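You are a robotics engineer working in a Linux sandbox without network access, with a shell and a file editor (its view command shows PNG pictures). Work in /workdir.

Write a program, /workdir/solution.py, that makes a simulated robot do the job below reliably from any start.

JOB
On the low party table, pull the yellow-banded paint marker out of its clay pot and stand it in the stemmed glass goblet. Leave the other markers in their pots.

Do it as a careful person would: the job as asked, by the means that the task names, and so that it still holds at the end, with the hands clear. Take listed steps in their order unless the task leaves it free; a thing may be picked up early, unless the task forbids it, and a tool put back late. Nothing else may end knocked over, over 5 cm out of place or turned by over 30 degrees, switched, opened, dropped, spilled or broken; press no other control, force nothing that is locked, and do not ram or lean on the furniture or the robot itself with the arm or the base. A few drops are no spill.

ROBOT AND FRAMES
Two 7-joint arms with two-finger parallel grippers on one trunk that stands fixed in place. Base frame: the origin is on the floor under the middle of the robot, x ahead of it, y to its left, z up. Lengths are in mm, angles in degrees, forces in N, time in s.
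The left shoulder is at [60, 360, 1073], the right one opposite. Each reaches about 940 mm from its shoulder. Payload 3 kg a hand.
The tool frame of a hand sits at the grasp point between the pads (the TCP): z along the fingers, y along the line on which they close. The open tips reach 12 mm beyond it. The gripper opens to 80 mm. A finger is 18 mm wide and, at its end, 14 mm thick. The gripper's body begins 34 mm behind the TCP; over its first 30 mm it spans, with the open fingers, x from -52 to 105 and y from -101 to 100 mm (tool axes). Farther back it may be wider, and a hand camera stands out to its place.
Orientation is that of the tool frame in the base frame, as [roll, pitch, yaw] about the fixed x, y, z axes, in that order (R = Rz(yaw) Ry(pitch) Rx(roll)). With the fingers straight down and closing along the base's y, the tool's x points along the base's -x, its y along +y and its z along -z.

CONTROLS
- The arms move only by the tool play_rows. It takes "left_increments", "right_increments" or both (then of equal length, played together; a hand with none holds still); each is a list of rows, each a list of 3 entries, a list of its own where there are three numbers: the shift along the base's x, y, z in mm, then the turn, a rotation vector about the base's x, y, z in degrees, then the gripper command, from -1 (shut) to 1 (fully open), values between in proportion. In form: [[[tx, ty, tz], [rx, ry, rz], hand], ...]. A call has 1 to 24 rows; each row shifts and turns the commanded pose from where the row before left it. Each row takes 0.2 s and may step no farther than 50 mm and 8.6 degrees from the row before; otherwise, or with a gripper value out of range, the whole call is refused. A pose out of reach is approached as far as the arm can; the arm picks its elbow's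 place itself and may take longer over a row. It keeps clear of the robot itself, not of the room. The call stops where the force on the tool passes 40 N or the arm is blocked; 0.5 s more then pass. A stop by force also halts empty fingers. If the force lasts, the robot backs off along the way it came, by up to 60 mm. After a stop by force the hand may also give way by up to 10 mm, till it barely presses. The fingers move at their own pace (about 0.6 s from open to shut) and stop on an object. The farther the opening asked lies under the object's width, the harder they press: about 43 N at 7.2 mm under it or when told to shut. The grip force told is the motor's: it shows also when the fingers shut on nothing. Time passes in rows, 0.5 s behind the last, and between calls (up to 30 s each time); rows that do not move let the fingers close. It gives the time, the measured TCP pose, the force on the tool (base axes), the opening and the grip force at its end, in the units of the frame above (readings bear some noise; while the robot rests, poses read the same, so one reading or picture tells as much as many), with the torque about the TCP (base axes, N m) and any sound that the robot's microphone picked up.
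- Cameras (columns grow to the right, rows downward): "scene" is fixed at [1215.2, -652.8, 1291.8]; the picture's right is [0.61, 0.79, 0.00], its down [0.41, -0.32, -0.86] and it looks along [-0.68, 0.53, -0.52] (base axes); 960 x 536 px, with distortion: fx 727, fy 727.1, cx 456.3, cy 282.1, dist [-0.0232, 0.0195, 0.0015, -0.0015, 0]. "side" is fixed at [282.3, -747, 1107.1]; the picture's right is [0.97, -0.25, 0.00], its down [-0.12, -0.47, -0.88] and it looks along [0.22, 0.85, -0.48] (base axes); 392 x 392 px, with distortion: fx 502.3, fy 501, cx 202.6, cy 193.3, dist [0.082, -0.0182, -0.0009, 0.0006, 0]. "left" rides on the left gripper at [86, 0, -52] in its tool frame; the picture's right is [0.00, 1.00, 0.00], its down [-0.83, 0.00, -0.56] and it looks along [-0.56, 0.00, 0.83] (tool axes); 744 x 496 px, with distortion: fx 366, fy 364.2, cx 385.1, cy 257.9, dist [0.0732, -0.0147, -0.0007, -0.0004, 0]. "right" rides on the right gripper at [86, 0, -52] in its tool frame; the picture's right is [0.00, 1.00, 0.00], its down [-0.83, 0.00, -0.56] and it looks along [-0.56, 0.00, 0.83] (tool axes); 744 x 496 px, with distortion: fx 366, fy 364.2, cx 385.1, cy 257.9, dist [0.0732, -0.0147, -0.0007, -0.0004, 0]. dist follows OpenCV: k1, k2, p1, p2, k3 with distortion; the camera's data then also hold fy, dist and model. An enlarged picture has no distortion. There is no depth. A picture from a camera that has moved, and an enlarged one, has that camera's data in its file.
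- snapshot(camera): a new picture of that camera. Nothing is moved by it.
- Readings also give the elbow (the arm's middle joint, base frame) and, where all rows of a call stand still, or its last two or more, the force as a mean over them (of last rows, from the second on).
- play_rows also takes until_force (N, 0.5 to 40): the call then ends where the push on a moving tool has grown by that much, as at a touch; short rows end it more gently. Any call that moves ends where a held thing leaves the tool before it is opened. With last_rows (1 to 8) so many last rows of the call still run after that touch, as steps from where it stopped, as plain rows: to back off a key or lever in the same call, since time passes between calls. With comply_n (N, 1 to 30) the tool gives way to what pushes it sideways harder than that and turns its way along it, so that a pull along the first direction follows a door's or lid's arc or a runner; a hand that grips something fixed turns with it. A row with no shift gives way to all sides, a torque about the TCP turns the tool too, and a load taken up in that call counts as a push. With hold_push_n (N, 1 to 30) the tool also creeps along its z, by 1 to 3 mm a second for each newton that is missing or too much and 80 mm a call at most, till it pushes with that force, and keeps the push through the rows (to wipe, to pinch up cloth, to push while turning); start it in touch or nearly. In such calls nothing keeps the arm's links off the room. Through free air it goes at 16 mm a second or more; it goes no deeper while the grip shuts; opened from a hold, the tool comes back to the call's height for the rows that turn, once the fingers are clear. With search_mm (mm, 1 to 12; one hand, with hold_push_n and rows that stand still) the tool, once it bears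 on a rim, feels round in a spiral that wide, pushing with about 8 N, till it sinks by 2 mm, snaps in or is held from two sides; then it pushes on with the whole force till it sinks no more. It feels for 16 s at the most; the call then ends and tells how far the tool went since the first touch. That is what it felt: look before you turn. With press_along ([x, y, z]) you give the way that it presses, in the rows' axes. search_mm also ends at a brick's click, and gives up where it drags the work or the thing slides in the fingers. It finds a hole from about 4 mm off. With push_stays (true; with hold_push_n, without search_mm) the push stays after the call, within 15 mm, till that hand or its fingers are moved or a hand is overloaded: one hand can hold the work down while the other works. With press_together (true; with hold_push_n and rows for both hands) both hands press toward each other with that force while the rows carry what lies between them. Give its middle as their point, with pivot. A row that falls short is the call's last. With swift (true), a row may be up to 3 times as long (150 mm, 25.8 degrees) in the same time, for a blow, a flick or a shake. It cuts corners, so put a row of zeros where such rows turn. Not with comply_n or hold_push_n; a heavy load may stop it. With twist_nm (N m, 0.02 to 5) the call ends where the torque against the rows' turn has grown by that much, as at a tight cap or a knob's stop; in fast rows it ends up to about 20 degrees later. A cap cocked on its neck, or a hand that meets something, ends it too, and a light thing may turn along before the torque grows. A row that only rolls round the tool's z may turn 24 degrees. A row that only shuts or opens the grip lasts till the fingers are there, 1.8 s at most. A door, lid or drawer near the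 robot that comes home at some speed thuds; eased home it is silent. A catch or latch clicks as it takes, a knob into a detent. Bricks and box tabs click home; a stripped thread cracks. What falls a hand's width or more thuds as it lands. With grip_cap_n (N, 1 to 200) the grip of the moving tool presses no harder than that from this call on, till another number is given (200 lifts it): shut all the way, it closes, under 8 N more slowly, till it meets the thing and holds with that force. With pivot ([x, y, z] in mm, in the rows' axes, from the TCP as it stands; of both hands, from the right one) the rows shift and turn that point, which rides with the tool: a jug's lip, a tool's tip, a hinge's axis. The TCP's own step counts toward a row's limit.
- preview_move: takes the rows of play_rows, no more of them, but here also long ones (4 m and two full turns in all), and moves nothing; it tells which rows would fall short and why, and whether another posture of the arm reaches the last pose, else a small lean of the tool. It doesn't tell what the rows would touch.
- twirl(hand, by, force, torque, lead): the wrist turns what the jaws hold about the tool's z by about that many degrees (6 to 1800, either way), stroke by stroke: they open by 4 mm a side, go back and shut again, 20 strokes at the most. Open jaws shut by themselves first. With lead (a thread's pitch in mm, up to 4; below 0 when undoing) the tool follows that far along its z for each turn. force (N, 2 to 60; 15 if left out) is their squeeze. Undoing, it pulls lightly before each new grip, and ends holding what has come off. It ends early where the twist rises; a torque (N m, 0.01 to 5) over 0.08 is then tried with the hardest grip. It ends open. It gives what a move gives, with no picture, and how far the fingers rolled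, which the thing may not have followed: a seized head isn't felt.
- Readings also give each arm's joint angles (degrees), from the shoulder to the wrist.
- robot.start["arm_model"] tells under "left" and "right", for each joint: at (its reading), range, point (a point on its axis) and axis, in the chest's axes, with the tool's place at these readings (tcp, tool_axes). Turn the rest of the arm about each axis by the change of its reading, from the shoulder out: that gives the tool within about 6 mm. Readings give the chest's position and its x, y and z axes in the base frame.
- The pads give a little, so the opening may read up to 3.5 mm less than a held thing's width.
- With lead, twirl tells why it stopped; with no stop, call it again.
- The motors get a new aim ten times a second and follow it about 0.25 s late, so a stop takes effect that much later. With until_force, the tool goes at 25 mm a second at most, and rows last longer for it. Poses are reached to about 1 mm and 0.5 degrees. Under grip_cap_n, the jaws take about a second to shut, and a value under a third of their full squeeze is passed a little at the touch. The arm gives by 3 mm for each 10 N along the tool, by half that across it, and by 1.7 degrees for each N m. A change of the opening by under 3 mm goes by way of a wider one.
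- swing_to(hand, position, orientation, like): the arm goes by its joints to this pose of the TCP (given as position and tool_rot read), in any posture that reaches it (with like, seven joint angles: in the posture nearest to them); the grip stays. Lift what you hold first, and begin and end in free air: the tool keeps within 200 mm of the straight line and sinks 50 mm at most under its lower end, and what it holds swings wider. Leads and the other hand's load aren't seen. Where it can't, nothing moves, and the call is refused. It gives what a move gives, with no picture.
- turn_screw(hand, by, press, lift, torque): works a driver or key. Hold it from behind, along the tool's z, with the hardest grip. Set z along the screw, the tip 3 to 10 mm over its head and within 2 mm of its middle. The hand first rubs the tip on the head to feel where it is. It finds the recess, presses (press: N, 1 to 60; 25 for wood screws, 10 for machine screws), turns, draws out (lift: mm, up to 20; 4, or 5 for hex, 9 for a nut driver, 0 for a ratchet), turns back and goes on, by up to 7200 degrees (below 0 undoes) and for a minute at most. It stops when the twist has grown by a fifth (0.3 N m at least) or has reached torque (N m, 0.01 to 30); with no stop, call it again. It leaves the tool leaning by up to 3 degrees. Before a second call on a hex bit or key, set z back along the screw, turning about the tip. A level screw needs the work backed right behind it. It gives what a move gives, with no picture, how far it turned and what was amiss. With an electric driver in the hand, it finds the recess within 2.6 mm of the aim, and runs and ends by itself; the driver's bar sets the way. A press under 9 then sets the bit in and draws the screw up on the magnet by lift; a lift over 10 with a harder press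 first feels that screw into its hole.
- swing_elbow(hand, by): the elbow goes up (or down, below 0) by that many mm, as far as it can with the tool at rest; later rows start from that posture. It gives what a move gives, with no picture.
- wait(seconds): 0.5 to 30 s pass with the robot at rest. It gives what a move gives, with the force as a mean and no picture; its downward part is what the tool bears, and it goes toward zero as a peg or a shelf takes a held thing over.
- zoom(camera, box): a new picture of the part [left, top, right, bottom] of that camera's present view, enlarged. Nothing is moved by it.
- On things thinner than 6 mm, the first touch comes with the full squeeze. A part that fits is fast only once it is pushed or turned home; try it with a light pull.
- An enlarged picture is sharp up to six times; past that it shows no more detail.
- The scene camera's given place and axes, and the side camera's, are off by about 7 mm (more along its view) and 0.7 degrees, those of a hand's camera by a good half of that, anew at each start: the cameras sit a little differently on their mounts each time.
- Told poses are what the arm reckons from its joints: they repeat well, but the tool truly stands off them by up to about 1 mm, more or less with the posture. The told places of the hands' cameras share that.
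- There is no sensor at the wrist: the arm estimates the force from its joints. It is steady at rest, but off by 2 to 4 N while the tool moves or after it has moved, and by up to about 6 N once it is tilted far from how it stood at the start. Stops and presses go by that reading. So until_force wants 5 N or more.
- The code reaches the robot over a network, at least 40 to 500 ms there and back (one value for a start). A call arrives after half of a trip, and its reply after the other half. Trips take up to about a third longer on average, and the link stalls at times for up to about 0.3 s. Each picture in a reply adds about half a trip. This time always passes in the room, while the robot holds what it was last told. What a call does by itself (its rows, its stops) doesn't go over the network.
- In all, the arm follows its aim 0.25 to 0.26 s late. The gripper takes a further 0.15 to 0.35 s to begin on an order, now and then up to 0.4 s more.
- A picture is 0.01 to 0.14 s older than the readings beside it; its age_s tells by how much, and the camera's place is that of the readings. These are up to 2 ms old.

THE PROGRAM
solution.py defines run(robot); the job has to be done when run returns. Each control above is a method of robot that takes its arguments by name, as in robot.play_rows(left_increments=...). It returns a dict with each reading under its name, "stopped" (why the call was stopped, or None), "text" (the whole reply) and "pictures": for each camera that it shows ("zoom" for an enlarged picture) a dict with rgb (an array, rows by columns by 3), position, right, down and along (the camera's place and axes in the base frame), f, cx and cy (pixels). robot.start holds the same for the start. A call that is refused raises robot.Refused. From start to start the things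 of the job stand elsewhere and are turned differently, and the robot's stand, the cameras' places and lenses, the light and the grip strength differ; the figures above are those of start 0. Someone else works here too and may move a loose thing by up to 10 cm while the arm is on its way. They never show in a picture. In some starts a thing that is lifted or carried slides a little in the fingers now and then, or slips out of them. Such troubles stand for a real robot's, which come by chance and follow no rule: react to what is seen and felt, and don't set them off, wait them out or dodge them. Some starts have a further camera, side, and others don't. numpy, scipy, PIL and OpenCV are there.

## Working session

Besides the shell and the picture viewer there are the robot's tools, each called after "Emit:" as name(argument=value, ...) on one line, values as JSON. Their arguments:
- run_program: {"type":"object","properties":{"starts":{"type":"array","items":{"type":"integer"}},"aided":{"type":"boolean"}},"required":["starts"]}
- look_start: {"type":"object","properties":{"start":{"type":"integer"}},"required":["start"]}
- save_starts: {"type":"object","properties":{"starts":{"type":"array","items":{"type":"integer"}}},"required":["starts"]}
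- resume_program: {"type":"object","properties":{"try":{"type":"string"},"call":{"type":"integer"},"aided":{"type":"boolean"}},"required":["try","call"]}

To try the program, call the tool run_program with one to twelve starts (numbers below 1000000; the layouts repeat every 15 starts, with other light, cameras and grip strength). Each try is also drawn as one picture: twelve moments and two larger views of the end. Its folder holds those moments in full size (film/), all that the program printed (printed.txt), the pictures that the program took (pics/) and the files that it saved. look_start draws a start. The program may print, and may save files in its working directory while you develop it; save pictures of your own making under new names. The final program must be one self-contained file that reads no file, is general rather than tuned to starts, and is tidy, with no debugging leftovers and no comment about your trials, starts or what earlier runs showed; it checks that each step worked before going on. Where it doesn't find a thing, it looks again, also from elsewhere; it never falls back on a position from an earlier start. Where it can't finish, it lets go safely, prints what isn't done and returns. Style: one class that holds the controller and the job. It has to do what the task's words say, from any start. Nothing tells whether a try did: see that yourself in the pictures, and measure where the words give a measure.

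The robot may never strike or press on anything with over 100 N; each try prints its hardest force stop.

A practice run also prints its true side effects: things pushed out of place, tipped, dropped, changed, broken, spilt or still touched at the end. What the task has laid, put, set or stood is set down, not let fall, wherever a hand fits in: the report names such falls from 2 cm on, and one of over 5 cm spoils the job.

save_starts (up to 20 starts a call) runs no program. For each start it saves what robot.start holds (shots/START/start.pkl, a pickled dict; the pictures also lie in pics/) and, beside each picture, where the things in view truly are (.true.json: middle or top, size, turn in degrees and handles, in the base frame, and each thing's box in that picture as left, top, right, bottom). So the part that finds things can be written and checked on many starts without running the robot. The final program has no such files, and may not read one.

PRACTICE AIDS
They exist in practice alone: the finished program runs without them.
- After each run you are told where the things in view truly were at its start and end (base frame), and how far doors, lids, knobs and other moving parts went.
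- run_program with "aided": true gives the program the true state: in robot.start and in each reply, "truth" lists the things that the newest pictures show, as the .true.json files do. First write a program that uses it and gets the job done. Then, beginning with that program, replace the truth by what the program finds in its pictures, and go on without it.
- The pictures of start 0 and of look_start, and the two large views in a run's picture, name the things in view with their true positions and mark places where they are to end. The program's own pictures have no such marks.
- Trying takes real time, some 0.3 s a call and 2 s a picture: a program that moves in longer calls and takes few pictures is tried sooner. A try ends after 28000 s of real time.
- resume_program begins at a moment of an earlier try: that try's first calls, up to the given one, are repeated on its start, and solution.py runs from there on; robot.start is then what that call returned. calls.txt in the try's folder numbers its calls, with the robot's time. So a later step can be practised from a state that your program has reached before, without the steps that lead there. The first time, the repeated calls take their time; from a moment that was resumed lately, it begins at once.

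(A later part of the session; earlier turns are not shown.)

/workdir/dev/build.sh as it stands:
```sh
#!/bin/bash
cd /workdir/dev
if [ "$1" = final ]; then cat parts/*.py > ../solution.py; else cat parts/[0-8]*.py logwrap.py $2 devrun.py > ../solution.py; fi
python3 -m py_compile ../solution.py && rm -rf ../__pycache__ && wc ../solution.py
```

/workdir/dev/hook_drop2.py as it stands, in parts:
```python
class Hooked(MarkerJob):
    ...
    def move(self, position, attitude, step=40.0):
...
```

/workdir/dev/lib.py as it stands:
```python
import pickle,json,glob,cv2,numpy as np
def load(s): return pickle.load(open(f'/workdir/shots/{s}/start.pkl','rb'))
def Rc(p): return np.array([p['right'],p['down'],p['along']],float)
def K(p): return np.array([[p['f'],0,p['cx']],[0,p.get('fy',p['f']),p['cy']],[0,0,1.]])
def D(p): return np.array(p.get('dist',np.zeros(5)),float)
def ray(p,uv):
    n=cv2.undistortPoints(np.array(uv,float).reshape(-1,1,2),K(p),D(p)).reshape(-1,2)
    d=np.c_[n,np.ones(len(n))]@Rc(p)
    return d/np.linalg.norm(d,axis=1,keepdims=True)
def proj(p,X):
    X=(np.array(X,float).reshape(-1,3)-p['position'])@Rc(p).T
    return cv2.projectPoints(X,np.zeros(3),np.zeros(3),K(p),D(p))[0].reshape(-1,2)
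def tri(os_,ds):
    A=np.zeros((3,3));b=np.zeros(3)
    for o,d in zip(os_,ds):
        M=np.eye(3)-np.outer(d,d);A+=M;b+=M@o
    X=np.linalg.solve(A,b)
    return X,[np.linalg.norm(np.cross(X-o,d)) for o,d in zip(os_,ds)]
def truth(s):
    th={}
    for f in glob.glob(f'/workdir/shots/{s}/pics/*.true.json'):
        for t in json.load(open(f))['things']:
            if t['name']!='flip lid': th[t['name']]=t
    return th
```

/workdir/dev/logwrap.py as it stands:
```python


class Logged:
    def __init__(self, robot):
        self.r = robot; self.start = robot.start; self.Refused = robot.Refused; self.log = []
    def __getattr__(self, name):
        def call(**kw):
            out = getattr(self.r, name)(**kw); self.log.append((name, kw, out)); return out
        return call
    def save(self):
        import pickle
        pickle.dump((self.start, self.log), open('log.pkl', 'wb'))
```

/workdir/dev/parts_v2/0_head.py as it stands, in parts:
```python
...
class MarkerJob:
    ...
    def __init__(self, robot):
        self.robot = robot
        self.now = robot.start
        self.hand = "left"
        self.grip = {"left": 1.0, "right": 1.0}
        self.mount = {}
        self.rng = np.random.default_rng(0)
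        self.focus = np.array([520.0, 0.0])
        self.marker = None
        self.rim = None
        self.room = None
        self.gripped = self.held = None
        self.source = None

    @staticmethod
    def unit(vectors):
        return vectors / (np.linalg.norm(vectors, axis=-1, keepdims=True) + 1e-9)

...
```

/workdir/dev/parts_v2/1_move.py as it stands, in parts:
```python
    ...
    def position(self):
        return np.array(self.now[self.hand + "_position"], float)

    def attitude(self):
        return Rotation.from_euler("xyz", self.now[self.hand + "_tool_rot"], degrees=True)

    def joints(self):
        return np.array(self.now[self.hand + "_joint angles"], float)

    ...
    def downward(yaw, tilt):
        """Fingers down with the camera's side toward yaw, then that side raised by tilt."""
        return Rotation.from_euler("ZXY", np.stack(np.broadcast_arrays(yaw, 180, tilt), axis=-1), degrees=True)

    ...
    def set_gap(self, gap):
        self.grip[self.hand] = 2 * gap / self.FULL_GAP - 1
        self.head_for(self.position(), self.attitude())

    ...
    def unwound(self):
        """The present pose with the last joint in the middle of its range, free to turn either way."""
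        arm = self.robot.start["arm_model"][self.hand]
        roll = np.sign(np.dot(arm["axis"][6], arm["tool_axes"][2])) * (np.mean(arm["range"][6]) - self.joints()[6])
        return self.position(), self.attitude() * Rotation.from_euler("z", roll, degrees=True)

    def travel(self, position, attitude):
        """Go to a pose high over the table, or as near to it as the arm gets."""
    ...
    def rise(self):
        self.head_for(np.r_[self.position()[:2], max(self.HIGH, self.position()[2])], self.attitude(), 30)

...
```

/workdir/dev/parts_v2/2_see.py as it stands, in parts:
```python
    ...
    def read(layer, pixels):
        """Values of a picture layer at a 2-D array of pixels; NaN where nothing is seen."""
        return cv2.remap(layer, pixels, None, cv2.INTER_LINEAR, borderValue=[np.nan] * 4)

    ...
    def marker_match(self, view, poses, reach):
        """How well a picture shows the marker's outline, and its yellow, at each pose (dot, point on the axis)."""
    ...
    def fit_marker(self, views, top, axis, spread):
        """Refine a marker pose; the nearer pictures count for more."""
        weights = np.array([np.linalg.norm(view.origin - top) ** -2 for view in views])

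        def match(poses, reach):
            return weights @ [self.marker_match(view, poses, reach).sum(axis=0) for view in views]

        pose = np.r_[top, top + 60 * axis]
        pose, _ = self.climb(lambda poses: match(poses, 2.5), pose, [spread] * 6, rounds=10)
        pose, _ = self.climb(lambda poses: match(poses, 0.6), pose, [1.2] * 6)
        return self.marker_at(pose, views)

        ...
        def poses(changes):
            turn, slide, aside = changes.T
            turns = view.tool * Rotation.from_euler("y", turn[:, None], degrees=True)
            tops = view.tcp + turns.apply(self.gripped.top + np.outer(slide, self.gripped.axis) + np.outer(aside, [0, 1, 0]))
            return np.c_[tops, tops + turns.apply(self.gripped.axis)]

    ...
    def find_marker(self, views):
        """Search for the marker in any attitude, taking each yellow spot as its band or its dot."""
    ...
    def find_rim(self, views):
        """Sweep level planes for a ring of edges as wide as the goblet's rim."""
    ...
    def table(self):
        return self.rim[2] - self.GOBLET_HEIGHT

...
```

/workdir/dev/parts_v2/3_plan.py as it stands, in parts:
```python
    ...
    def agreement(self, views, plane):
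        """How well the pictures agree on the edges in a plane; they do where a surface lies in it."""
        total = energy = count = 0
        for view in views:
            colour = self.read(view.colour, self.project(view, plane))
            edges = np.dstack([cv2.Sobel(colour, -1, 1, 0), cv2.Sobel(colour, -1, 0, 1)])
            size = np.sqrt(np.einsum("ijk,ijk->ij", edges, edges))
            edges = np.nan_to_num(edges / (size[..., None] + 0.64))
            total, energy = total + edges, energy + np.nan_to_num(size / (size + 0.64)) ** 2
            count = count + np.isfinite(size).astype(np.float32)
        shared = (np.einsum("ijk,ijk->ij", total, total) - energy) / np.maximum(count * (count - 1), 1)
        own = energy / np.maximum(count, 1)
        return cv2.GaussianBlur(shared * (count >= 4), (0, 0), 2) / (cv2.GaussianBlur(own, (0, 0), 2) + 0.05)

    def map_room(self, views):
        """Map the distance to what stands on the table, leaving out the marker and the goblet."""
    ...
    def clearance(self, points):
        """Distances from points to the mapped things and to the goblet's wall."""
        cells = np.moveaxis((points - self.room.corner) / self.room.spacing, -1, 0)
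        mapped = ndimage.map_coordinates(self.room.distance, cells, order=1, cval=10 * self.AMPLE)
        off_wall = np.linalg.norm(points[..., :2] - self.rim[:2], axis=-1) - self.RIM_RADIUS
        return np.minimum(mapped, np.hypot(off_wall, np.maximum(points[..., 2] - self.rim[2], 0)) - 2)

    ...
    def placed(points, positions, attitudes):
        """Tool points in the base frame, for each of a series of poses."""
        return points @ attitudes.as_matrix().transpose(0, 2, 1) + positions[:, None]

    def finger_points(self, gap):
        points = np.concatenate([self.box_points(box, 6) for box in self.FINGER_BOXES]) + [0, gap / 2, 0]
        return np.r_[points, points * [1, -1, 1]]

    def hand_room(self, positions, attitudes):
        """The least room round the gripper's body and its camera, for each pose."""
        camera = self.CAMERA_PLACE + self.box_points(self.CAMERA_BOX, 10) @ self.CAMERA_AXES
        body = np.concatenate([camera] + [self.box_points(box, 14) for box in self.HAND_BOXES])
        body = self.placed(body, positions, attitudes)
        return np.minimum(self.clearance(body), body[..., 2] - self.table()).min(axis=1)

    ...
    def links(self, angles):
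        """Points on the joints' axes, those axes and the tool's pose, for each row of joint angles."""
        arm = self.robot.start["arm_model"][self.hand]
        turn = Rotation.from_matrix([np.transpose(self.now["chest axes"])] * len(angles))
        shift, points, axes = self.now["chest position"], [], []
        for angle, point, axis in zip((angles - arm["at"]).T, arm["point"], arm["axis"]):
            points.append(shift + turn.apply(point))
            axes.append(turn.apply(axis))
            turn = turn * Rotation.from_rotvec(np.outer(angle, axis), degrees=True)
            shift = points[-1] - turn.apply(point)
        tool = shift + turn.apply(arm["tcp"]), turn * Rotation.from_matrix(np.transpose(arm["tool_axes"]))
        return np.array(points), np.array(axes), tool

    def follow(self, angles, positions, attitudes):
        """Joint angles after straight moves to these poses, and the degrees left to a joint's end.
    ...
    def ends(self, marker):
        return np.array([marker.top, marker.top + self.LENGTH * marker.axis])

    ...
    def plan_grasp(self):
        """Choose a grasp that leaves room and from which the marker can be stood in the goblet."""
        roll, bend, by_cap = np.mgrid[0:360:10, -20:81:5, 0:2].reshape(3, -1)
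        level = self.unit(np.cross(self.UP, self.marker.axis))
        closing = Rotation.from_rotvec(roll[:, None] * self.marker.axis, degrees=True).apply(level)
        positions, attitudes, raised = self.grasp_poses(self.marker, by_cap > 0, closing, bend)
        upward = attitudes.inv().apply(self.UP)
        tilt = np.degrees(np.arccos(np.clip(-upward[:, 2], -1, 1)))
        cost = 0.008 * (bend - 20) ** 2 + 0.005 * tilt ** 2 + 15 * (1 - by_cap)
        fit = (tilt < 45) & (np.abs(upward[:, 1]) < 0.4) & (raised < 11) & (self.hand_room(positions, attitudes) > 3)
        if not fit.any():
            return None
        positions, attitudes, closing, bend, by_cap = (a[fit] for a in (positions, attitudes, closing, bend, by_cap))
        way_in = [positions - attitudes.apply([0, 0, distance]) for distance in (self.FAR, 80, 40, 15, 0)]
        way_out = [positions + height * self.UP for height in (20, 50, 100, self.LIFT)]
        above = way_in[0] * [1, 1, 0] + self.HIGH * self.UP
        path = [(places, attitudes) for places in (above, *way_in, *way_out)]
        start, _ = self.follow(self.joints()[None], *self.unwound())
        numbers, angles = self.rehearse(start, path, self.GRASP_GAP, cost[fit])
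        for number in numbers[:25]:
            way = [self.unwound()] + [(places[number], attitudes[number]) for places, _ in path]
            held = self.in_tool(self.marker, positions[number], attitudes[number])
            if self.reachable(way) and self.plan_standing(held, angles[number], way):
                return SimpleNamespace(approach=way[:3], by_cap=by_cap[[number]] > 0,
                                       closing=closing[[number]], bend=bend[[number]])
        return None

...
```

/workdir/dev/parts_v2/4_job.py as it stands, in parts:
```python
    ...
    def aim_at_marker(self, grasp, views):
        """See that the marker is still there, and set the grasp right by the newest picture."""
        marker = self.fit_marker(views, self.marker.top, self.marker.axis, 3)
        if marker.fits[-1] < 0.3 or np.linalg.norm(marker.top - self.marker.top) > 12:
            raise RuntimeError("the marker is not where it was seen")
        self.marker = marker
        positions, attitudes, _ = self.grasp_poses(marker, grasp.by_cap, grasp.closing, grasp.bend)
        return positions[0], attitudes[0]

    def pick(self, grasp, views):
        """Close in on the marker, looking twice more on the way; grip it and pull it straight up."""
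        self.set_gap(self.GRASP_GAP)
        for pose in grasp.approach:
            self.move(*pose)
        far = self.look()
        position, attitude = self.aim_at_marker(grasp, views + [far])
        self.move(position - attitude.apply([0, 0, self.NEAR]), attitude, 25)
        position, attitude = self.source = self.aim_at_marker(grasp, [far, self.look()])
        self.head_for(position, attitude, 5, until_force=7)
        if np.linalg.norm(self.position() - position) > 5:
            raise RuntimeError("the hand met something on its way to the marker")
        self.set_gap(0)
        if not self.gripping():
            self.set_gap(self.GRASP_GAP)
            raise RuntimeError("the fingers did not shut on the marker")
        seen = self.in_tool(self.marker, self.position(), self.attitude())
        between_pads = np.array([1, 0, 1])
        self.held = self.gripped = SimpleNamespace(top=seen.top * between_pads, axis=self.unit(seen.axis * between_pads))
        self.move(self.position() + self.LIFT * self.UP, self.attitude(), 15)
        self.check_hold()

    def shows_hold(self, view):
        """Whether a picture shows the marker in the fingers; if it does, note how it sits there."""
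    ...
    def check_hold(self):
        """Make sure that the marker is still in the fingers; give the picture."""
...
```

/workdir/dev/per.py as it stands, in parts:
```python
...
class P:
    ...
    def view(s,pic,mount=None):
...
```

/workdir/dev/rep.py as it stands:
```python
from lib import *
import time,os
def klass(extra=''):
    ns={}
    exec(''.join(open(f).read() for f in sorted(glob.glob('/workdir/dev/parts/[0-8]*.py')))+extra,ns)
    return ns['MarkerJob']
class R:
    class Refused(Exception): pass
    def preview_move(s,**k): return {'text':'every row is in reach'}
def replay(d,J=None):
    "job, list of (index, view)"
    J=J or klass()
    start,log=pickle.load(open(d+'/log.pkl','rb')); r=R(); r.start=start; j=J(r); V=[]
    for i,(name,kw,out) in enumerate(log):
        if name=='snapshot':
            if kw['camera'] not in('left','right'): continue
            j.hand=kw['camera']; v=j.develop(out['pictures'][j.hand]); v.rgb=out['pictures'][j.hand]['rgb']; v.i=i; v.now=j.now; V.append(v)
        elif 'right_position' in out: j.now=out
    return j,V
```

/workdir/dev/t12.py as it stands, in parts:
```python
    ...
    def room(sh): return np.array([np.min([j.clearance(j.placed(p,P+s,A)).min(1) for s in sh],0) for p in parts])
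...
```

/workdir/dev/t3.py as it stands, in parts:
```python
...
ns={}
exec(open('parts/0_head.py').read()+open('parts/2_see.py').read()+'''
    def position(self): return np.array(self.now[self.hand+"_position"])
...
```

View /workdir/dev/a.png

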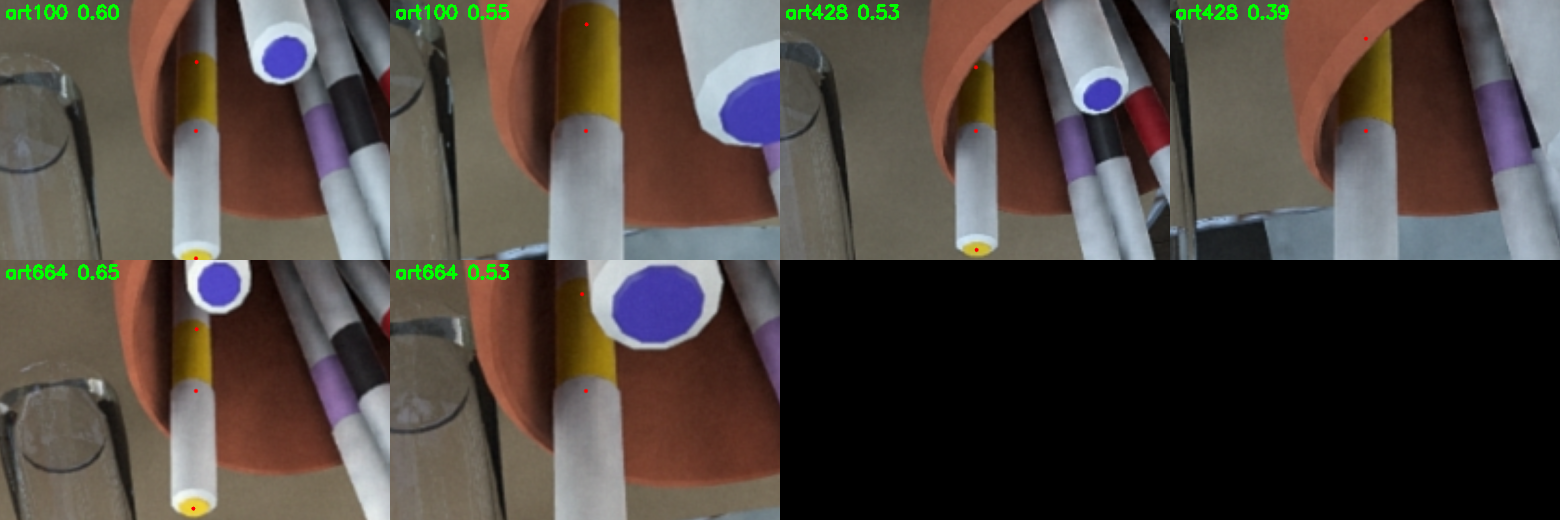

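```bash
cd /workdir/dev; python3 - <<'EOF'
p='parts/4_job.py'; s=open(p).read()
s=s.replace("if marker.fits[-1] < 0.3 or np.linalg.norm(marker.top - self.marker.top) > 12:\n            raise RuntimeError(\"the marker is not where it was seen\")",
"if marker.fits[-1] < 0.45 or np.linalg.norm(marker.top - self.marker.top) > 18:\n            raise RuntimeError(\"from close by, the marker is not seen in its place\")")
s=s.replace("""        self.set_gap(self.GRASP_GAP)
        for pose in grasp.approach:""","""        self.tried.append((self.marker.top, grasp.approach[-1][1].apply([1, 0, 0])))
        self.set_gap(self.GRASP_GAP)
        for pose in grasp.approach:""")
s=s.replace("""        self.move(self.position() + self.LIFT * self.UP, self.attitude(), 15)
        self.check_hold()
""","""        self.move(self.position() + self.LIFT * self.UP, self.attitude(), 15)
        self.check_hold()
        self.tried.clear()
""")
open(p,'w').write(s)
p='parts/3_plan.py'; s=open(p).read()
s=s.replace("""+ 15 * (1 - by_cap)
""","""+ 15 * (1 - by_cap)
        for place, side in self.tried:
            if np.linalg.norm(place - self.marker.top) < 20:
                cost += 12 * np.maximum(attitudes.apply([1, 0, 0]) @ side, 0) ** 4
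""")
open(p,'w').write(s)
p='parts/0_head.py'; s=open(p).read()
s=s.replace("        self.source = None\n","        self.source = None\n        self.tried = []\n")
open(p,'w').write(s)
EOF
cat > t20.py <<'EOF'
# save maps for lying-marker studies
from rep import *
for s in (0,1,2):
    j,V=replay(f'/workdir/runs/010_start{s}'); V=V[9:15]; j.now=V[-1].now; j.hand='right'
    j.focus=np.mean([v.tcp for v in V],axis=0)[:2]
    j.rim=j.find_rim(V); j.marker=j.find_marker(V); j.map_room(V)
    pickle.dump((j.robot.start['arm_model'],{k:v for k,v in j.now.items() if k!='pictures'},j.rim,j.room,j.marker,j.mount),open(f'map{s}.pkl','wb'))
    h=((j.room.distance==0).sum(axis=2)*6).astype(float)
    im=cv2.applyColorMap(np.clip(h,0,255).astype(np.uint8),cv2.COLORMAP_JET); im=cv2.resize(im,None,fx=3,fy=3,interpolation=0)
    px=lambda p:(int((p[1]-j.room.corner[1])*.75),int((p[0]-j.room.corner[0])*.75))
    cv2.circle(im,px(j.rim),32,(255,255,255),1); e=j.ends(j.marker); cv2.line(im,px(e[0]),px(e[1]),(255,255,255),2); cv2.circle(im,px(e[0]),4,(0,255,255),-1)
    cv2.imwrite(f'/tmp/m{s}.png',im)
cv2.imwrite('a.png',np.hstack([cv2.imread(f'/tmp/m{s}.png') for s in (0,1,2)]))
EOF
python3 t20.py
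```

```text
(no output)
```

View /workdir/dev/a.png

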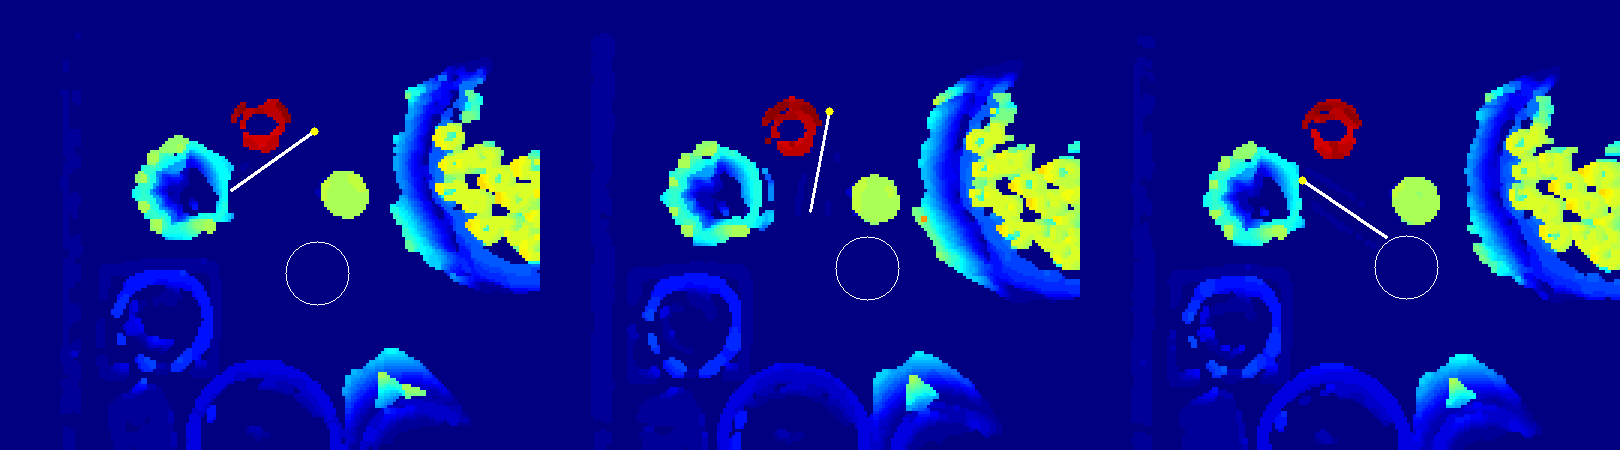

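```bash
cd /workdir/dev; cat > t21.py <<'EOF'
from rep import *
from types import SimpleNamespace as NS
from scipy.spatial.transform import Rotation
import sys
def job(s):
    am,now,rim,room,marker,mount=pickle.load(open(f'map{s}.pkl','rb'))
    r=R(); r.start=dict(now,arm_model=am); j=klass()(r); j.hand='right'; j.rim,j.room,j.marker,j.mount=rim,room,marker,mount; return j
def lying(j,rng,n):
    out=[]; pot=j.rim*0; 
    while len(out)<n:
        c=np.r_[j.rim[:2]+[-90,-70]+rng.normal(0,55,2),j.table()+6.4]; a=rng.uniform(0,6.283); ax=np.array([np.cos(a),np.sin(a),0])
        pts=c+np.linspace(-68,68,18)[:,None]*ax+[0,0,10]
        if j.clearance(pts).min()>2 and np.linalg.norm(pts[:,:2]-j.rim[:2],axis=1).min()>40 and np.linalg.norm(c[:2]-POT(j))>60: out.append(NS(top=c-68*ax,axis=ax))
    return out
def POT(j):
    return {587:(471,-154),572:(471,-104),624:(521,-153)}[min((587,572,624),key=lambda x:abs(x-j.rim[0]))]
if __name__=='__main__':
  rng=np.random.default_rng(0); T=[]
  for s in range(3):
    j=job(s); m=j.marker; c=m.top+68*m.axis; ax=j.unit(m.axis*[1,1,0]); c[2]=j.table()+6.4
    for k,m in enumerate([NS(top=c-68*ax,axis=ax)]+lying(j,rng,12)):
        S,skew,flip,tilt=np.meshgrid([11,25,40,55,68,81,96,111,125],np.arange(-50,51,10),[0,180],np.arange(-30,41,10)); S,skew,flip,tilt=[a.ravel() for a in(S,skew,flip,tilt)]
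        yaw=np.degrees(np.arctan2(m.axis[1],m.axis[0]))+skew+flip
        att=j.downward(yaw,tilt); pos=m.top+S[:,None]*m.axis+[0,0,8]
        room=np.minimum(j.hand_room(pos,att),j.clearance(pos-att.apply([0,0,203]))-57)
        f=j.placed(j.finger_points(32),pos,att); f[...,2]=np.maximum(f[...,2],j.table()+22); room=np.minimum(room,j.clearance(f).min(axis=1)+3)
        end=((S==11)&(flip==0))|((S==125)&(flip==180)); end2=((S<=40)&(flip==0))|((S>=96)&(flip==180))
        row=[room[a].max() for a in(end&(skew==0)&(tilt<=-10),end&(skew==0),end&(abs(skew)<=30),end2&(abs(skew)<=30),skew==0,abs(skew)<=20,abs(skew)<=30,abs(skew)<=50)]
        if k==0: print(s,np.round(row))
        else: T.append(row)
  T=np.array(T); print((T>3).mean(axis=0).round(2),(T>7).mean(axis=0).round(2))
EOF
time python3 t21.py
```

```text
0 [-12.   0.   0.   0.   0.   0.   0.   0.]
1 [0. 0. 0. 0. 0. 0. 0. 0.]
2 [0. 0. 0. 0. 0. 0. 0. 0.]
[0.03 0.06 0.17 0.22 0.14 0.22 0.22 0.22] [0.03 0.03 0.08 0.08 0.06 0.08 0.08 0.11]
real	0m10.997s
user	0m10.039s
sys	0m1.131s
```

```bash
cd /workdir/dev; python3 - <<'EOF'
p='parts/2_see.py'; s=open(p).read()
s=s.replace('''        """Refine a marker pose; the nearer pictures count for more."""
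        weights = np.array([np.linalg.norm(view.origin - top) ** -2 for view in views])

        def match(poses, reach):
            return weights @ [self.marker_match(view, poses, reach).sum(axis=0) for view in views]
''','''        """Refine a marker pose, which has to be above the table; the nearer pictures count for more."""
        weights = np.array([np.linalg.norm(view.origin - top) ** -2 for view in views])

        def match(poses, reach):
            lowest = poses[:, 2] + self.LENGTH * self.unit(poses[:, 3:] - poses[:, :3])[:, 2].clip(max=0)
            shown = [self.marker_match(view, poses, reach).sum(axis=0) for view in views]
            return np.average(shown, axis=0, weights=weights) - 0.02 * (self.table() + 4 - lowest).clip(0)
''')
open(p,'w').write(s)
EOF
cat > hook_drop3.py <<'EOF'


class Hooked(MarkerJob):
    "development only: lets the marker fall once over a free part of the table"
    dropped = False
    def carry(self, looking, attitude):
        if not self.dropped:
            self.dropped = True
            p = self.position()
            off = {(0, 0): (-150, 170), (0, 1): (-165, -90), (1, 0): (-170, 140)}[int(p[0] > 485), int(p[1] > -75)]
            self.move(np.r_[p[:2], 830], self.attitude(), 30)
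            self.travel(np.r_[p[:2] + off, 830], self.downward(300, -25))
            self.move(np.r_[p[:2] + off, 600], self.downward(300, -15), 25)
            print('test drop at', self.position().round())
            self.set_gap(20); self.set_gap(0)
            self.rise()
        super().carry(looking, attitude)
EOF
./build.sh dev hook_drop3.py
```

```text
  868  5294 46793 ../solution.py
```

Emit:
run_program(starts=[0,1,2])

```text
start 0: the program ran to its end; ended at 107 s after 91 calls; force stops 0; side effects: none; picture: runs/013_start0/film.png
truly, at the start (base frame, mm): yellow-banded paint marker middle [461.0, -115.0, 474.0], turned 89.0 degrees; glass goblet middle [587.0, 28.0, 490.0], turned -29.0 degrees; flip lid middle [473.0, 207.0, 548.0], turned to -0.0 degrees (shut 0.0, open 150.0); flip lid middle [525.0, 253.0, 548.0], turned to -0.0 degrees (shut 0.0, open 150.0); flip lid middle [490.0, 239.0, 548.0], turned to -0.0 degrees (shut 0.0, open 150.0); flip lid middle [437.0, 211.0, 548.0], turned to -0.0 degrees (shut 0.0, open 150.0); flip lid middle [524.0, 291.0, 548.0], turned to -0.0 degrees (shut 0.0, open 150.0); flip lid middle [457.0, 268.0, 548.0], turned to -0.0 degrees (shut 0.0, open 150.0); flip lid middle [429.0, 247.0, 548.0], turned to -0.0 degrees (shut 0.0, open 150.0); flip lid middle [483.0, 294.0, 548.0], turned to -0.0 degrees (shut 0.0, open 150.0); flip lid middle [400.0, 205.0, 548.0], turned to -0.0 degrees (shut 0.0, open 150.0); flip lid middle [551.0, 319.0, 548.0], turned to -0.0 degrees (shut 0.0, open 150.0); flip lid middle [510.0, 330.0, 548.0], turned to -0.0 degrees (shut 0.0, open 150.0); flip lid middle [386.0, 235.0, 548.0], turned to -0.0 degrees (shut 0.0, open 150.0); flip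 lid middle [398.0, 267.0, 548.0], turned to -0.0 degrees (shut 0.0, open 150.0); flip lid middle [442.0, 313.0, 548.0], turned to -0.0 degrees (shut 0.0, open 150.0)
truly, at the end (base frame, mm): yellow-banded paint marker middle [587.0, 25.0, 532.0], turned 30.0 degrees; glass goblet middle [587.0, 28.0, 490.0], turned -29.0 degrees; carnation posy middle [408.0, 593.0, 603.0], turned 90.0 degrees; flip lid middle [471.0, 390.0, 548.0], turned to -0.0 degrees (shut 0.0, open 150.0); flip lid middle [475.0, 434.0, 548.0], turned to -0.0 degrees (shut 0.0, open 150.0); flip lid middle [501.0, 366.0, 548.0], turned to -0.0 degrees (shut 0.0, open 150.0); flip lid middle [523.0, 403.0, 548.0], turned to -0.0 degrees (shut 0.0, open 150.0); flip lid middle [433.0, 406.0, 548.0], turned to -0.0 degrees (shut 0.0, open 150.0); glass bud vase middle [386.0, -50.0, 526.0], turned 90.0 degrees; flip lid middle [447.0, 362.0, 548.0], turned to -0.0 degrees (shut 0.0, open 150.0); flip lid middle [442.0, 440.0, 548.0], turned to -0.0 degrees (shut 0.0, open 150.0); flip lid middle [474.0, 342.0, 548.0], turned to -0.0 degrees (shut 0.0, open 150.0); flip lid middle [416.0, 376.0, 548.0], turned to -0.0 degrees (shut 0.0, open 150.0); flip lid middle [540.0, 357.0, 548.0], turned to -0.0 degrees (shut 0.0, open 150.0); flip lid middle [510.0, 330.0, 548.0], turned to -0.0 degrees (shut 0.0, open 150.0); flip lid middle [409.0, 434.0, 548.0], turned to -0.0 degrees (shut 0.0, open 150.0)
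truly, parts that move: flip lid turns from 0 (shut) to 150 (open) degrees: -0 at the start, -0 to -0 on the way, -0 at the end; flip lid turns from 0 (shut) to 150 (open) degrees: -0 at the start, -0 to -0 on the way, -0 at the end; flip lid turns from 0 (shut) to 150 (open) degrees: -0 at the start, -0 to -0 on the way, -0 at the end; flip lid turns from 0 (shut) to 150 (open) degrees: -0 at the start, -0 to -0 on the way, -0 at the end; flip lid turns from 0 (shut) to 150 (open) degrees: -0 at the start, -0 to -0 on the way, -0 at the end; flip lid turns from 0 (shut) to 150 (open) degrees: -0 at the start, -0 to -0 on the way, -0 at the end; flip lid turns from 0 (shut) to 150 (open) degrees: -0 at the start, -0 to -0 on the way, -0 at the end; flip lid turns from 0 (shut) to 150 (open) degrees: -0 at the start, -0 to -0 on the way, -0 at the end
Setback: the hand fell short of its aim.
The yellow-banded marker stands in the goblet.

start 1: the program ran to its end; ended at 243 s after 184 calls; force stops 0; side effects: none; picture: runs/013_start1/film.png
truly, at the start (base frame, mm): yellow-banded paint marker middle [461.0, -65.0, 474.0], turned 89.0 degrees; glass goblet middle [574.0, 104.0, 490.0], turned -96.0 degrees; flip lid middle [473.0, 257.0, 548.0], turned to -0.0 degrees (shut 0.0, open 150.0); flip lid middle [490.0, 289.0, 548.0], turned to -0.0 degrees (shut 0.0, open 150.0); flip lid middle [525.0, 303.0, 548.0], turned to -0.0 degrees (shut 0.0, open 150.0); flip lid middle [437.0, 261.0, 548.0], turned to -0.0 degrees (shut 0.0, open 150.0); flip lid middle [400.0, 255.0, 548.0], turned to -0.0 degrees (shut 0.0, open 150.0); flip lid middle [524.0, 341.0, 548.0], turned to -0.0 degrees (shut 0.0, open 150.0); flip lid middle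 [428.0, 297.0, 548.0], turned to -0.0 degrees (shut 0.0, open 150.0); flip lid middle [457.0, 318.0, 548.0], turned to -0.0 degrees (shut 0.0, open 150.0); flip lid middle [483.0, 344.0, 548.0], turned to -0.0 degrees (shut 0.0, open 150.0); flip lid middle [386.0, 286.0, 548.0], turned to -0.0 degrees (shut 0.0, open 150.0); flip lid middle [551.0, 369.0, 548.0], turned to -0.0 degrees (shut 0.0, open 150.0); flip lid middle [398.0, 318.0, 548.0], turned to -0.0 degrees (shut 0.0, open 150.0); flip lid middle [510.0, 380.0, 548.0], turned to -0.0 degrees (shut 0.0, open 150.0); flip lid middle [442.0, 363.0, 548.0], turned to -0.0 degrees (shut 0.0, open 150.0)
truly, at the end (base frame, mm): yellow-banded paint marker middle [283.0, -104.0, 405.0], turned -147.0 degrees; glass goblet middle [574.0, 104.0, 490.0], turned -96.0 degrees; carnation posy middle [407.0, 643.0, 603.0], turned 90.0 degrees; flip lid middle [474.0, 392.0, 548.0], turned to -0.0 degrees (shut 0.0, open 150.0); flip lid middle [500.0, 417.0, 548.0], turned to -0.0 degrees (shut 0.0, open 150.0); flip lid middle [447.0, 413.0, 548.0], turned to -0.0 degrees (shut 0.0, open 150.0); flip lid middle [510.0, 380.0, 548.0], turned to -0.0 degrees (shut 0.0, open 150.0); flip lid middle [471.0, 440.0, 548.0], turned to -0.0 degrees (shut 0.0, open 150.0); flip lid middle [442.0, 363.0, 548.0], turned to -0.0 degrees (shut 0.0, open 150.0); flip lid middle [483.0, 344.0, 548.0], turned to -0.0 degrees (shut 0.0, open 150.0); flip lid middle [540.0, 408.0, 548.0], turned to -0.0 degrees (shut 0.0, open 150.0); flip lid middle [523.0, 453.0, 548.0], turned to -0.0 degrees (shut 0.0, open 150.0); flip lid middle [416.0, 426.0, 548.0], turned to -0.0 degrees (shut 0.0, open 150.0); flip lid middle [433.0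, 456.0, 548.0], turned to -0.0 degrees (shut 0.0, open 150.0); flip lid middle [524.0, 341.0, 548.0], turned to -0.0 degrees (shut 0.0, open 150.0); flip lid middle [551.0, 369.0, 548.0], turned to -0.0 degrees (shut 0.0, open 150.0)
truly, parts that move: flip lid turns from 0 (shut) to 150 (open) degrees: -0 at the start, -0 to -0 on the way, -0 at the end; flip lid turns from 0 (shut) to 150 (open) degrees: -0 at the start, -0 to -0 on the way, -0 at the end; flip lid turns from 0 (shut) to 150 (open) degrees: -0 at the start, -0 to -0 on the way, -0 at the end; flip lid turns from 0 (shut) to 150 (open) degrees: -0 at the start, -0 to -0 on the way, -0 at the end; flip lid turns from 0 (shut) to 150 (open) degrees: -0 at the start, -0 to -0 on the way, -0 at the end; flip lid turns from 0 (shut) to 150 (open) degrees: -0 at the start, -0 to -0 on the way, -0 at the end; flip lid turns from 0 (shut) to 150 (open) degrees: -0 at the start, -0 to -0 on the way, -0 at the end; flip lid turns from 0 (shut) to 150 (open) degrees: -0 at the start, -0 to -0 on the way, -0 at the end
test drop at [ 292. -142.  600.]
Setback: the marker has slipped out of the fingers.
Setback: no grasp was found that leaves room and is in reach.
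Setback: no grasp was found that leaves room and is in reach.
Setback: no grasp was found that leaves room and is in reach.
Setback: no grasp was found that leaves room and is in reach.
Setback: no grasp was found that leaves room and is in reach.
Setback: no grasp was found that leaves room and is in reach.
Not done: the yellow-banded marker was not seen to stand in the goblet.

start 2: the program ran to its end; ended at 151 s after 153 calls; force stops 4, the hardest at 40 N; side effects: none; picture: runs/013_start2/film.png
truly, at the start (base frame, mm): yellow-banded paint marker middle [511.0, -114.0, 474.0], turned 89.0 degrees; glass goblet middle [621.0, 52.0, 490.0], turned 5.0 degrees; flip lid middle [575.0, 253.0, 548.0], turned to -0.0 degrees (shut 0.0, open 150.0); flip lid middle [540.0, 239.0, 548.0], turned to -0.0 degrees (shut 0.0, open 150.0); flip lid middle [523.0, 207.0, 548.0], turned to -0.0 degrees (shut 0.0, open 150.0); flip lid middle [574.0, 291.0, 548.0], turned to -0.0 degrees (shut 0.0, open 150.0); flip lid middle [507.0, 268.0, 548.0], turned to -0.0 degrees (shut 0.0, open 150.0); flip lid middle [533.0, 294.0, 548.0], turned to -0.0 degrees (shut 0.0, open 150.0); flip lid middle [487.0, 211.0, 548.0], turned to -0.0 degrees (shut 0.0, open 150.0); flip lid middle [479.0, 247.0, 548.0], turned to -0.0 degrees (shut 0.0, open 150.0); flip lid middle [601.0, 319.0, 548.0], turned to -0.0 degrees (shut 0.0, open 150.0); flip lid middle [560.0, 330.0, 548.0], turned to -0.0 degrees (shut 0.0, open 150.0); flip lid middle [492.0, 313.0, 548.0], turned to -0.0 degrees (shut 0.0, open 150.0); flip lid middle [450.0, 205.0, 548.0], turned to -0.0 degrees (shut 0.0, open 150.0); flip lid middle [524.0, 342.0, 548.0], turned to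 -0.0 degrees (shut 0.0, open 150.0); flip lid middle [448.0, 268.0, 548.0], turned to -0.0 degrees (shut 0.0, open 150.0)
truly, at the end (base frame, mm): yellow-banded paint marker middle [311.0, 96.0, 405.0], turned -154.0 degrees; glass goblet middle [621.0, 52.0, 490.0], turned 5.0 degrees; carnation posy middle [457.0, 593.0, 603.0], turned 90.0 degrees; flip lid middle [450.0, 205.0, 548.0], turned to -0.0 degrees (shut 0.0, open 150.0); flip lid middle [436.0, 236.0, 548.0], turned to -0.0 degrees (shut 0.0, open 150.0); flip lid middle [487.0, 211.0, 548.0], turned to -0.0 degrees (shut 0.0, open 150.0); flip lid middle [479.0, 247.0, 548.0], turned to -0.0 degrees (shut 0.0, open 150.0); flip lid middle [402.0, 238.0, 548.0], turned to -0.0 degrees (shut 0.0, open 150.0); flip lid middle [448.0, 268.0, 548.0], turned to -0.0 degrees (shut 0.0, open 150.0); flip lid middle [523.0, 207.0, 548.0], turned to -0.0 degrees (shut 0.0, open 150.0); flip lid middle [507.0, 268.0, 548.0], turned to -0.0 degrees (shut 0.0, open 150.0); flip lid middle [386.0, 267.0, 548.0], turned to -0.0 degrees (shut 0.0, open 150.0); flip lid middle [422.0, 293.0, 548.0], turned to -0.0 degrees (shut 0.0, open 150.0); flip lid middle [540.0, 239.0, 548.0], turned to -0.0 degrees (shut 0.0, open 150.0); flip lid middle [492.0, 313.0, 548.0], turned to -0.0 degrees (shut 0.0, open 150.0); flip lid middle [446.0, 327.0, 548.0], turned to -0.0 degrees (shut 0.0, open 150.0)
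truly, parts that move: flip lid turns from 0 (shut) to 150 (open) degrees: -0 at the start, -0 to -0 on the way, -0 at the end; flip lid turns from 0 (shut) to 150 (open) degrees: -0 at the start, -0 to -0 on the way, -0 at the end; flip lid turns from 0 (shut) to 150 (open) degrees: -0 at the start, -0 to -0 on the way, -0 at the end; flip lid turns from 0 (shut) to 150 (open) degrees: -0 at the start, -0 to -0 on the way, -0 at the end; flip lid turns from 0 (shut) to 150 (open) degrees: -0 at the start, -0 to -0 on the way, -0 at the end; flip lid turns from 0 (shut) to 150 (open) degrees: -0 at the start, -0 to -0 on the way, -0 at the end; flip lid turns from 0 (shut) to 150 (open) degrees: -0 at the start, -0 to -0 on the way, -0 at the end; flip lid turns from 0 (shut) to 150 (open) degrees: -0 at the start, -0 to -0 on the way, -0 at the end
test drop at [336.  42. 600.]
Setback: the marker has slipped out of the fingers.
Setback: no grasp was found that leaves room and is in reach.
Setback: no grasp was found that leaves room and is in reach.
Setback: a move was stopped (stopped in row 3 (right hand): the force on the tool passed its limit at 40 N (the readings are from after the stop); the commanded pose is now the measured one).
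Setback: a move was stopped (stopped in row 3 (right hand): the force on the tool passed its limit at 40 N (the readings are from after the stop); the commanded pose is now the measured one).
Setback: a move was stopped (stopped in row 3 (left hand): the force on the tool passed its limit at 40 N (the readings are from after the stop) (hand on the other arm); the commanded pose is now the measured one).
Setback: a move was stopped (stopped in row 3 (right hand): the force on the tool passed its limit at 40 N (the readings are from after the stop); the commanded pose is now the measured one).
Not done: the yellow-banded marker was not seen to stand in the goblet.
```

```bash
cd /workdir/dev; python3 - <<'EOF'
import pickle,numpy as np
_,log=pickle.load(open('/workdir/runs/013_start2/log.pkl','rb'))
for i,(n,k,o) in enumerate(log):
    if i<62: continue
    if n=='play_rows':
        h='right' if 'right_increments' in k else 'left'; r=k[h+'_increments']
        if o['stopped'] or abs(o[h+'_position'][1])>300 or o[h+'_position'][2]>900 or i>115: print(i,h[0],len(r),np.round(np.array(r[0][0])*len(r)),'L',np.round(o['left_position']),np.round(o['left_tool_rot']),'R',np.round(o['right_position']),np.round(o['right_tool_rot']),(o['stopped'] or '')[:30])
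    elif n=='preview_move' and 'every' not in o['text']: print(i,o['text'][:260])
EOF
grep find_marker ../runs/013_start2/notes.txt ../runs/013_start1/notes.txt | cut -c1-150 | head -8
```

```text
70 r 9 [ -10. -343.   50.] L [480. 400. 930.] [-180.    0. -180.] R [ 479. -400.  930.] [ 180.   -0. -180.] 
71 l 1 [0. 0. 0.] L [480. 400. 930.] [-180.    0. -180.] R [ 480. -400.  931.] [180.  -0. 180.] 
72 l 1 [0. 0. 0.] L [480. 400. 930.] [-180.    0. -180.] R [ 480. -400.  931.] [180.  -0. 180.] 
93 l 9 [102. 328.  50.] L [480. 400. 931.] [ 180.    0. -180.] R [ 480. -400.  930.] [180.  -0. 180.] 
94 r 1 [0. 0. 0.] L [480. 400. 931.] [ 180.    0. -180.] R [ 480. -400.  930.] [180.  -0. 180.] 
95 r 1 [0. 0. 0.] L [480. 400. 931.] [ 180.    0. -180.] R [ 480. -400.  930.] [180.  -0. 180.] 
106 r 3 [-56.  92.   0.] L [480. 400. 930.] [ 180.    0. -180.] R [480. 216. 879.] [180. -21. 180.] stopped in row 3 (right hand):
116 r 4 [ 20. 126.   1.] L [480. 400. 930.] [ 180.    0. -180.] R [530. 137. 880.] [-180.  -17. -180.] 
119 r 3 [-57.  91.  -0.] L [479. 400. 930.] [ 180.    0. -180.] R [480. 216. 879.] [-180.  -21.  180.] stopped in row 3 (right hand):
120 r 1 [0. 0. 1.] L [479. 400. 930.] [ 180.    0. -180.] R [481. 217. 880.] [-180.  -21.  180.] 
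121 r 1 [0. 0. 0.] L [479. 400. 930.] [ 180.    0. -180.] R [481. 217. 880.] [-180.  -21.  180.] 
123 r 7 [ -49. -240.   -0.] L [479. 400. 930.] [ 180.    0. -180.] R [431. -23. 880.] [ 180.  -26. -180.] 
126 r 3 [79. 34.  0.] L [479. 400. 930.] [ 180.    0. -180.] R [510.  10. 880.] [ 180.  -19. -180.] 
129 r 4 [ 20. 126.  -0.] L [479. 400. 930.] [ 180.    0. -180.] R [530. 136. 880.] [-180.  -16.  180.] 
132 r 3 [-56.  92.   0.] L [478. 402. 931.] [-180.    0.  180.] R [475. 226. 879.] [180. -22. 179.] 
135 r 3 [-79. -32.   1.] L [474. 397. 928.] [180.   1. 177.] R [456. 216. 878.] [-179.  -26.  177.] stopped in row 3 (left hand): 
136 r 1 [0. 0. 2.] L [474. 398. 930.] [180.   0. 177.] R [456. 215. 879.] [-179.  -26.  177.] 
137 r 1 [0. 0. 0.] L [473. 398. 930.] [180.   0. 177.] R [456. 215. 879.] [-179.  -26.  177.] 
139 r 6 [ -24. -238.    1.] L [474. 397. 929.] [180.   0. 177.] R [432. -23. 879.] [180. -26. 180.] 
142 r 3 [77. 34.  1.] L [474. 397. 929.] [180.   0. 177.] R [509.  11. 881.] [-180.  -18. -180.] 
145 r 4 [ 21. 126.  -1.] L [474. 397. 929.] [180.   0. 177.] R [530. 136. 880.] [ 180.  -16. -180.] 
148 r 3 [-57.  92.   0.] L [474. 397. 929.] [180.   0. 177.] R [473. 228. 880.] [-180.  -22.  180.] 
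151 r 3 [-77. -34.  -0.] L [470. 394. 929.] [180.   1. 175.] R [452. 212. 879.] [-179.  -26.  177.] stopped in row 3 (right hand):
152 r 1 [0. 0. 1.] L [470. 394. 929.] [180.   1. 176.] R [452. 212. 879.] [-179.  -26.  177.] 
../runs/013_start2/notes.txt:23 t=13.5 find_marker ([509.38, -98.29, 539.0], [0.08, -0.24, -0.97], [0.42, 0.43, 0.41, 0.32, 0.29, 0.38])
../runs/013_start2/notes.txt:65 t=69.8 find_marker ([287.05, 158.13, 404.58], [0.44, -0.9, 0.03], [0.6, 0.0, 0.0, 0.57, 0.69, 0.67])
../runs/013_start2/notes.txt:91 t=98.1 find_marker ([283.86, 154.91, 403.77], [0.44, -0.9, 0.0], [0.7, 0.74, 0.51, 0.75, 0.69, 0.68])
../runs/013_start1/notes.txt:23 t=14.8 find_marker ([454.68, -49.2, 536.73], [0.07, -0.23, -0.97], [0.52, 0.54, 0.5, 0.35, 0.39, 0.41])
../runs/013_start1/notes.txt:65 t=76.8 find_marker ([244.77, -47.03, 404.73], [0.54, -0.84, -0.01], [0.71, 0.0, 0.0, 0.21, 0.72, 0.69])
../runs/013_start1/notes.txt:88 t=102.5 find_marker ([244.6, -48.2, 405.12], [0.54, -0.84, -0.02], [0.71, 0.77, 0.65, 0.76, 0.71, 0.69])
../runs/013_start1/notes.txt:111 t=130.7 find_marker ([244.79, -47.03, 404.83], [0.54, -0.84, -0.01], [0.69, 0.74, 0.73, 0.73, 0.67, 0.67])
../runs/013_start1/notes.txt:134 t=159.8 find_marker ([244.88, -48.61, 403.67], [0.54, -0.84, -0.01], [0.69, 0.76, 0.62, 0.75, 0.71, 0.68])
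```

View /workdir/runs/013_start2/film.png

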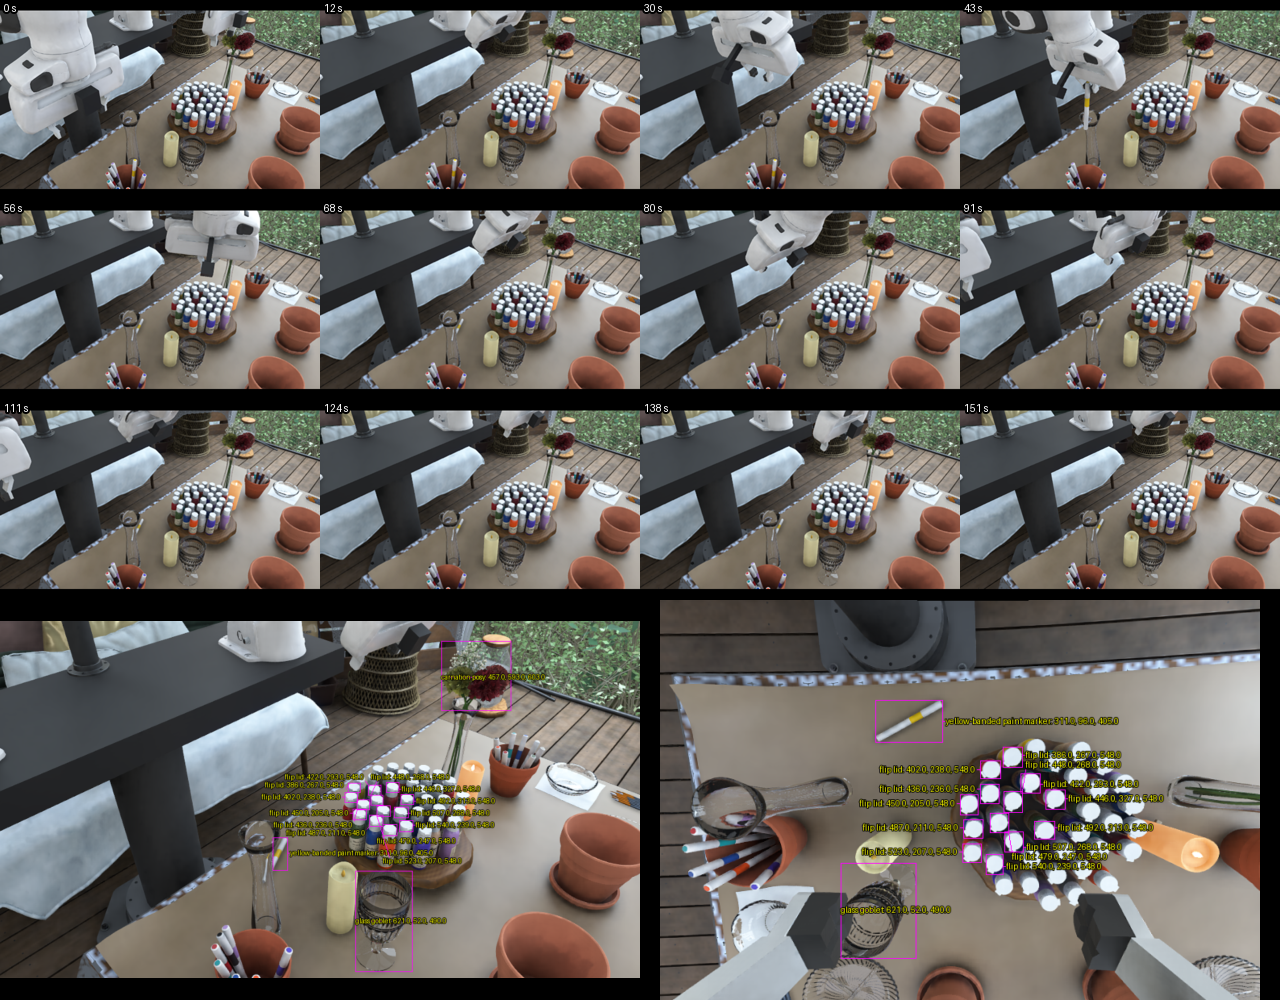

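```bash
cd /workdir/dev; cat > t22.py <<'EOF'
from t21 import *
j=job(0)
print(j.robot.start['arm_model']['right']['range'])
start,_=j.follow(j.joints()[None],*j.unwound())
for y in (-300,-150,0,150):
  row=[]
  for x in (250,350,450,550,650):
    yaw,tilt=[a.ravel() for a in np.meshgrid(np.arange(0,360,30),[-20,-35])]
    att=j.downward(yaw,tilt); a=np.tile(start,(len(yaw),1)); ok=np.ones(len(yaw),bool)
    for z in (880,600,500,413):
        a,sp=j.follow(a,np.tile([x,y,z],(len(yaw),1)).astype(float),att); ok&=sp>0
    row.append(''.join('.123'[int(p)+2*int(q)] for p,q in zip(ok[:12],ok[12:])))
  print(y,row)
EOF
python3 t22.py
```

```text
[[-164.0, 164.0], [-99.0, 99.0], [-164.0, 164.0], [6.0, 174.0], [-164.0, 164.0], [-33.0, 179.0], [-209.0, 119.0]]
-300 ['222........2', '332....2.323', '332....33333', '133..1123333', '...1111131..']
-150 ['333.......23', '333.....3333', '333.....3333', '111..1113331', '............']
0 ['333......333', '333......333', '111...111133', '.....1......', '............']
150 ['11.....11113', '......11111.', '............', '............', '............']
```

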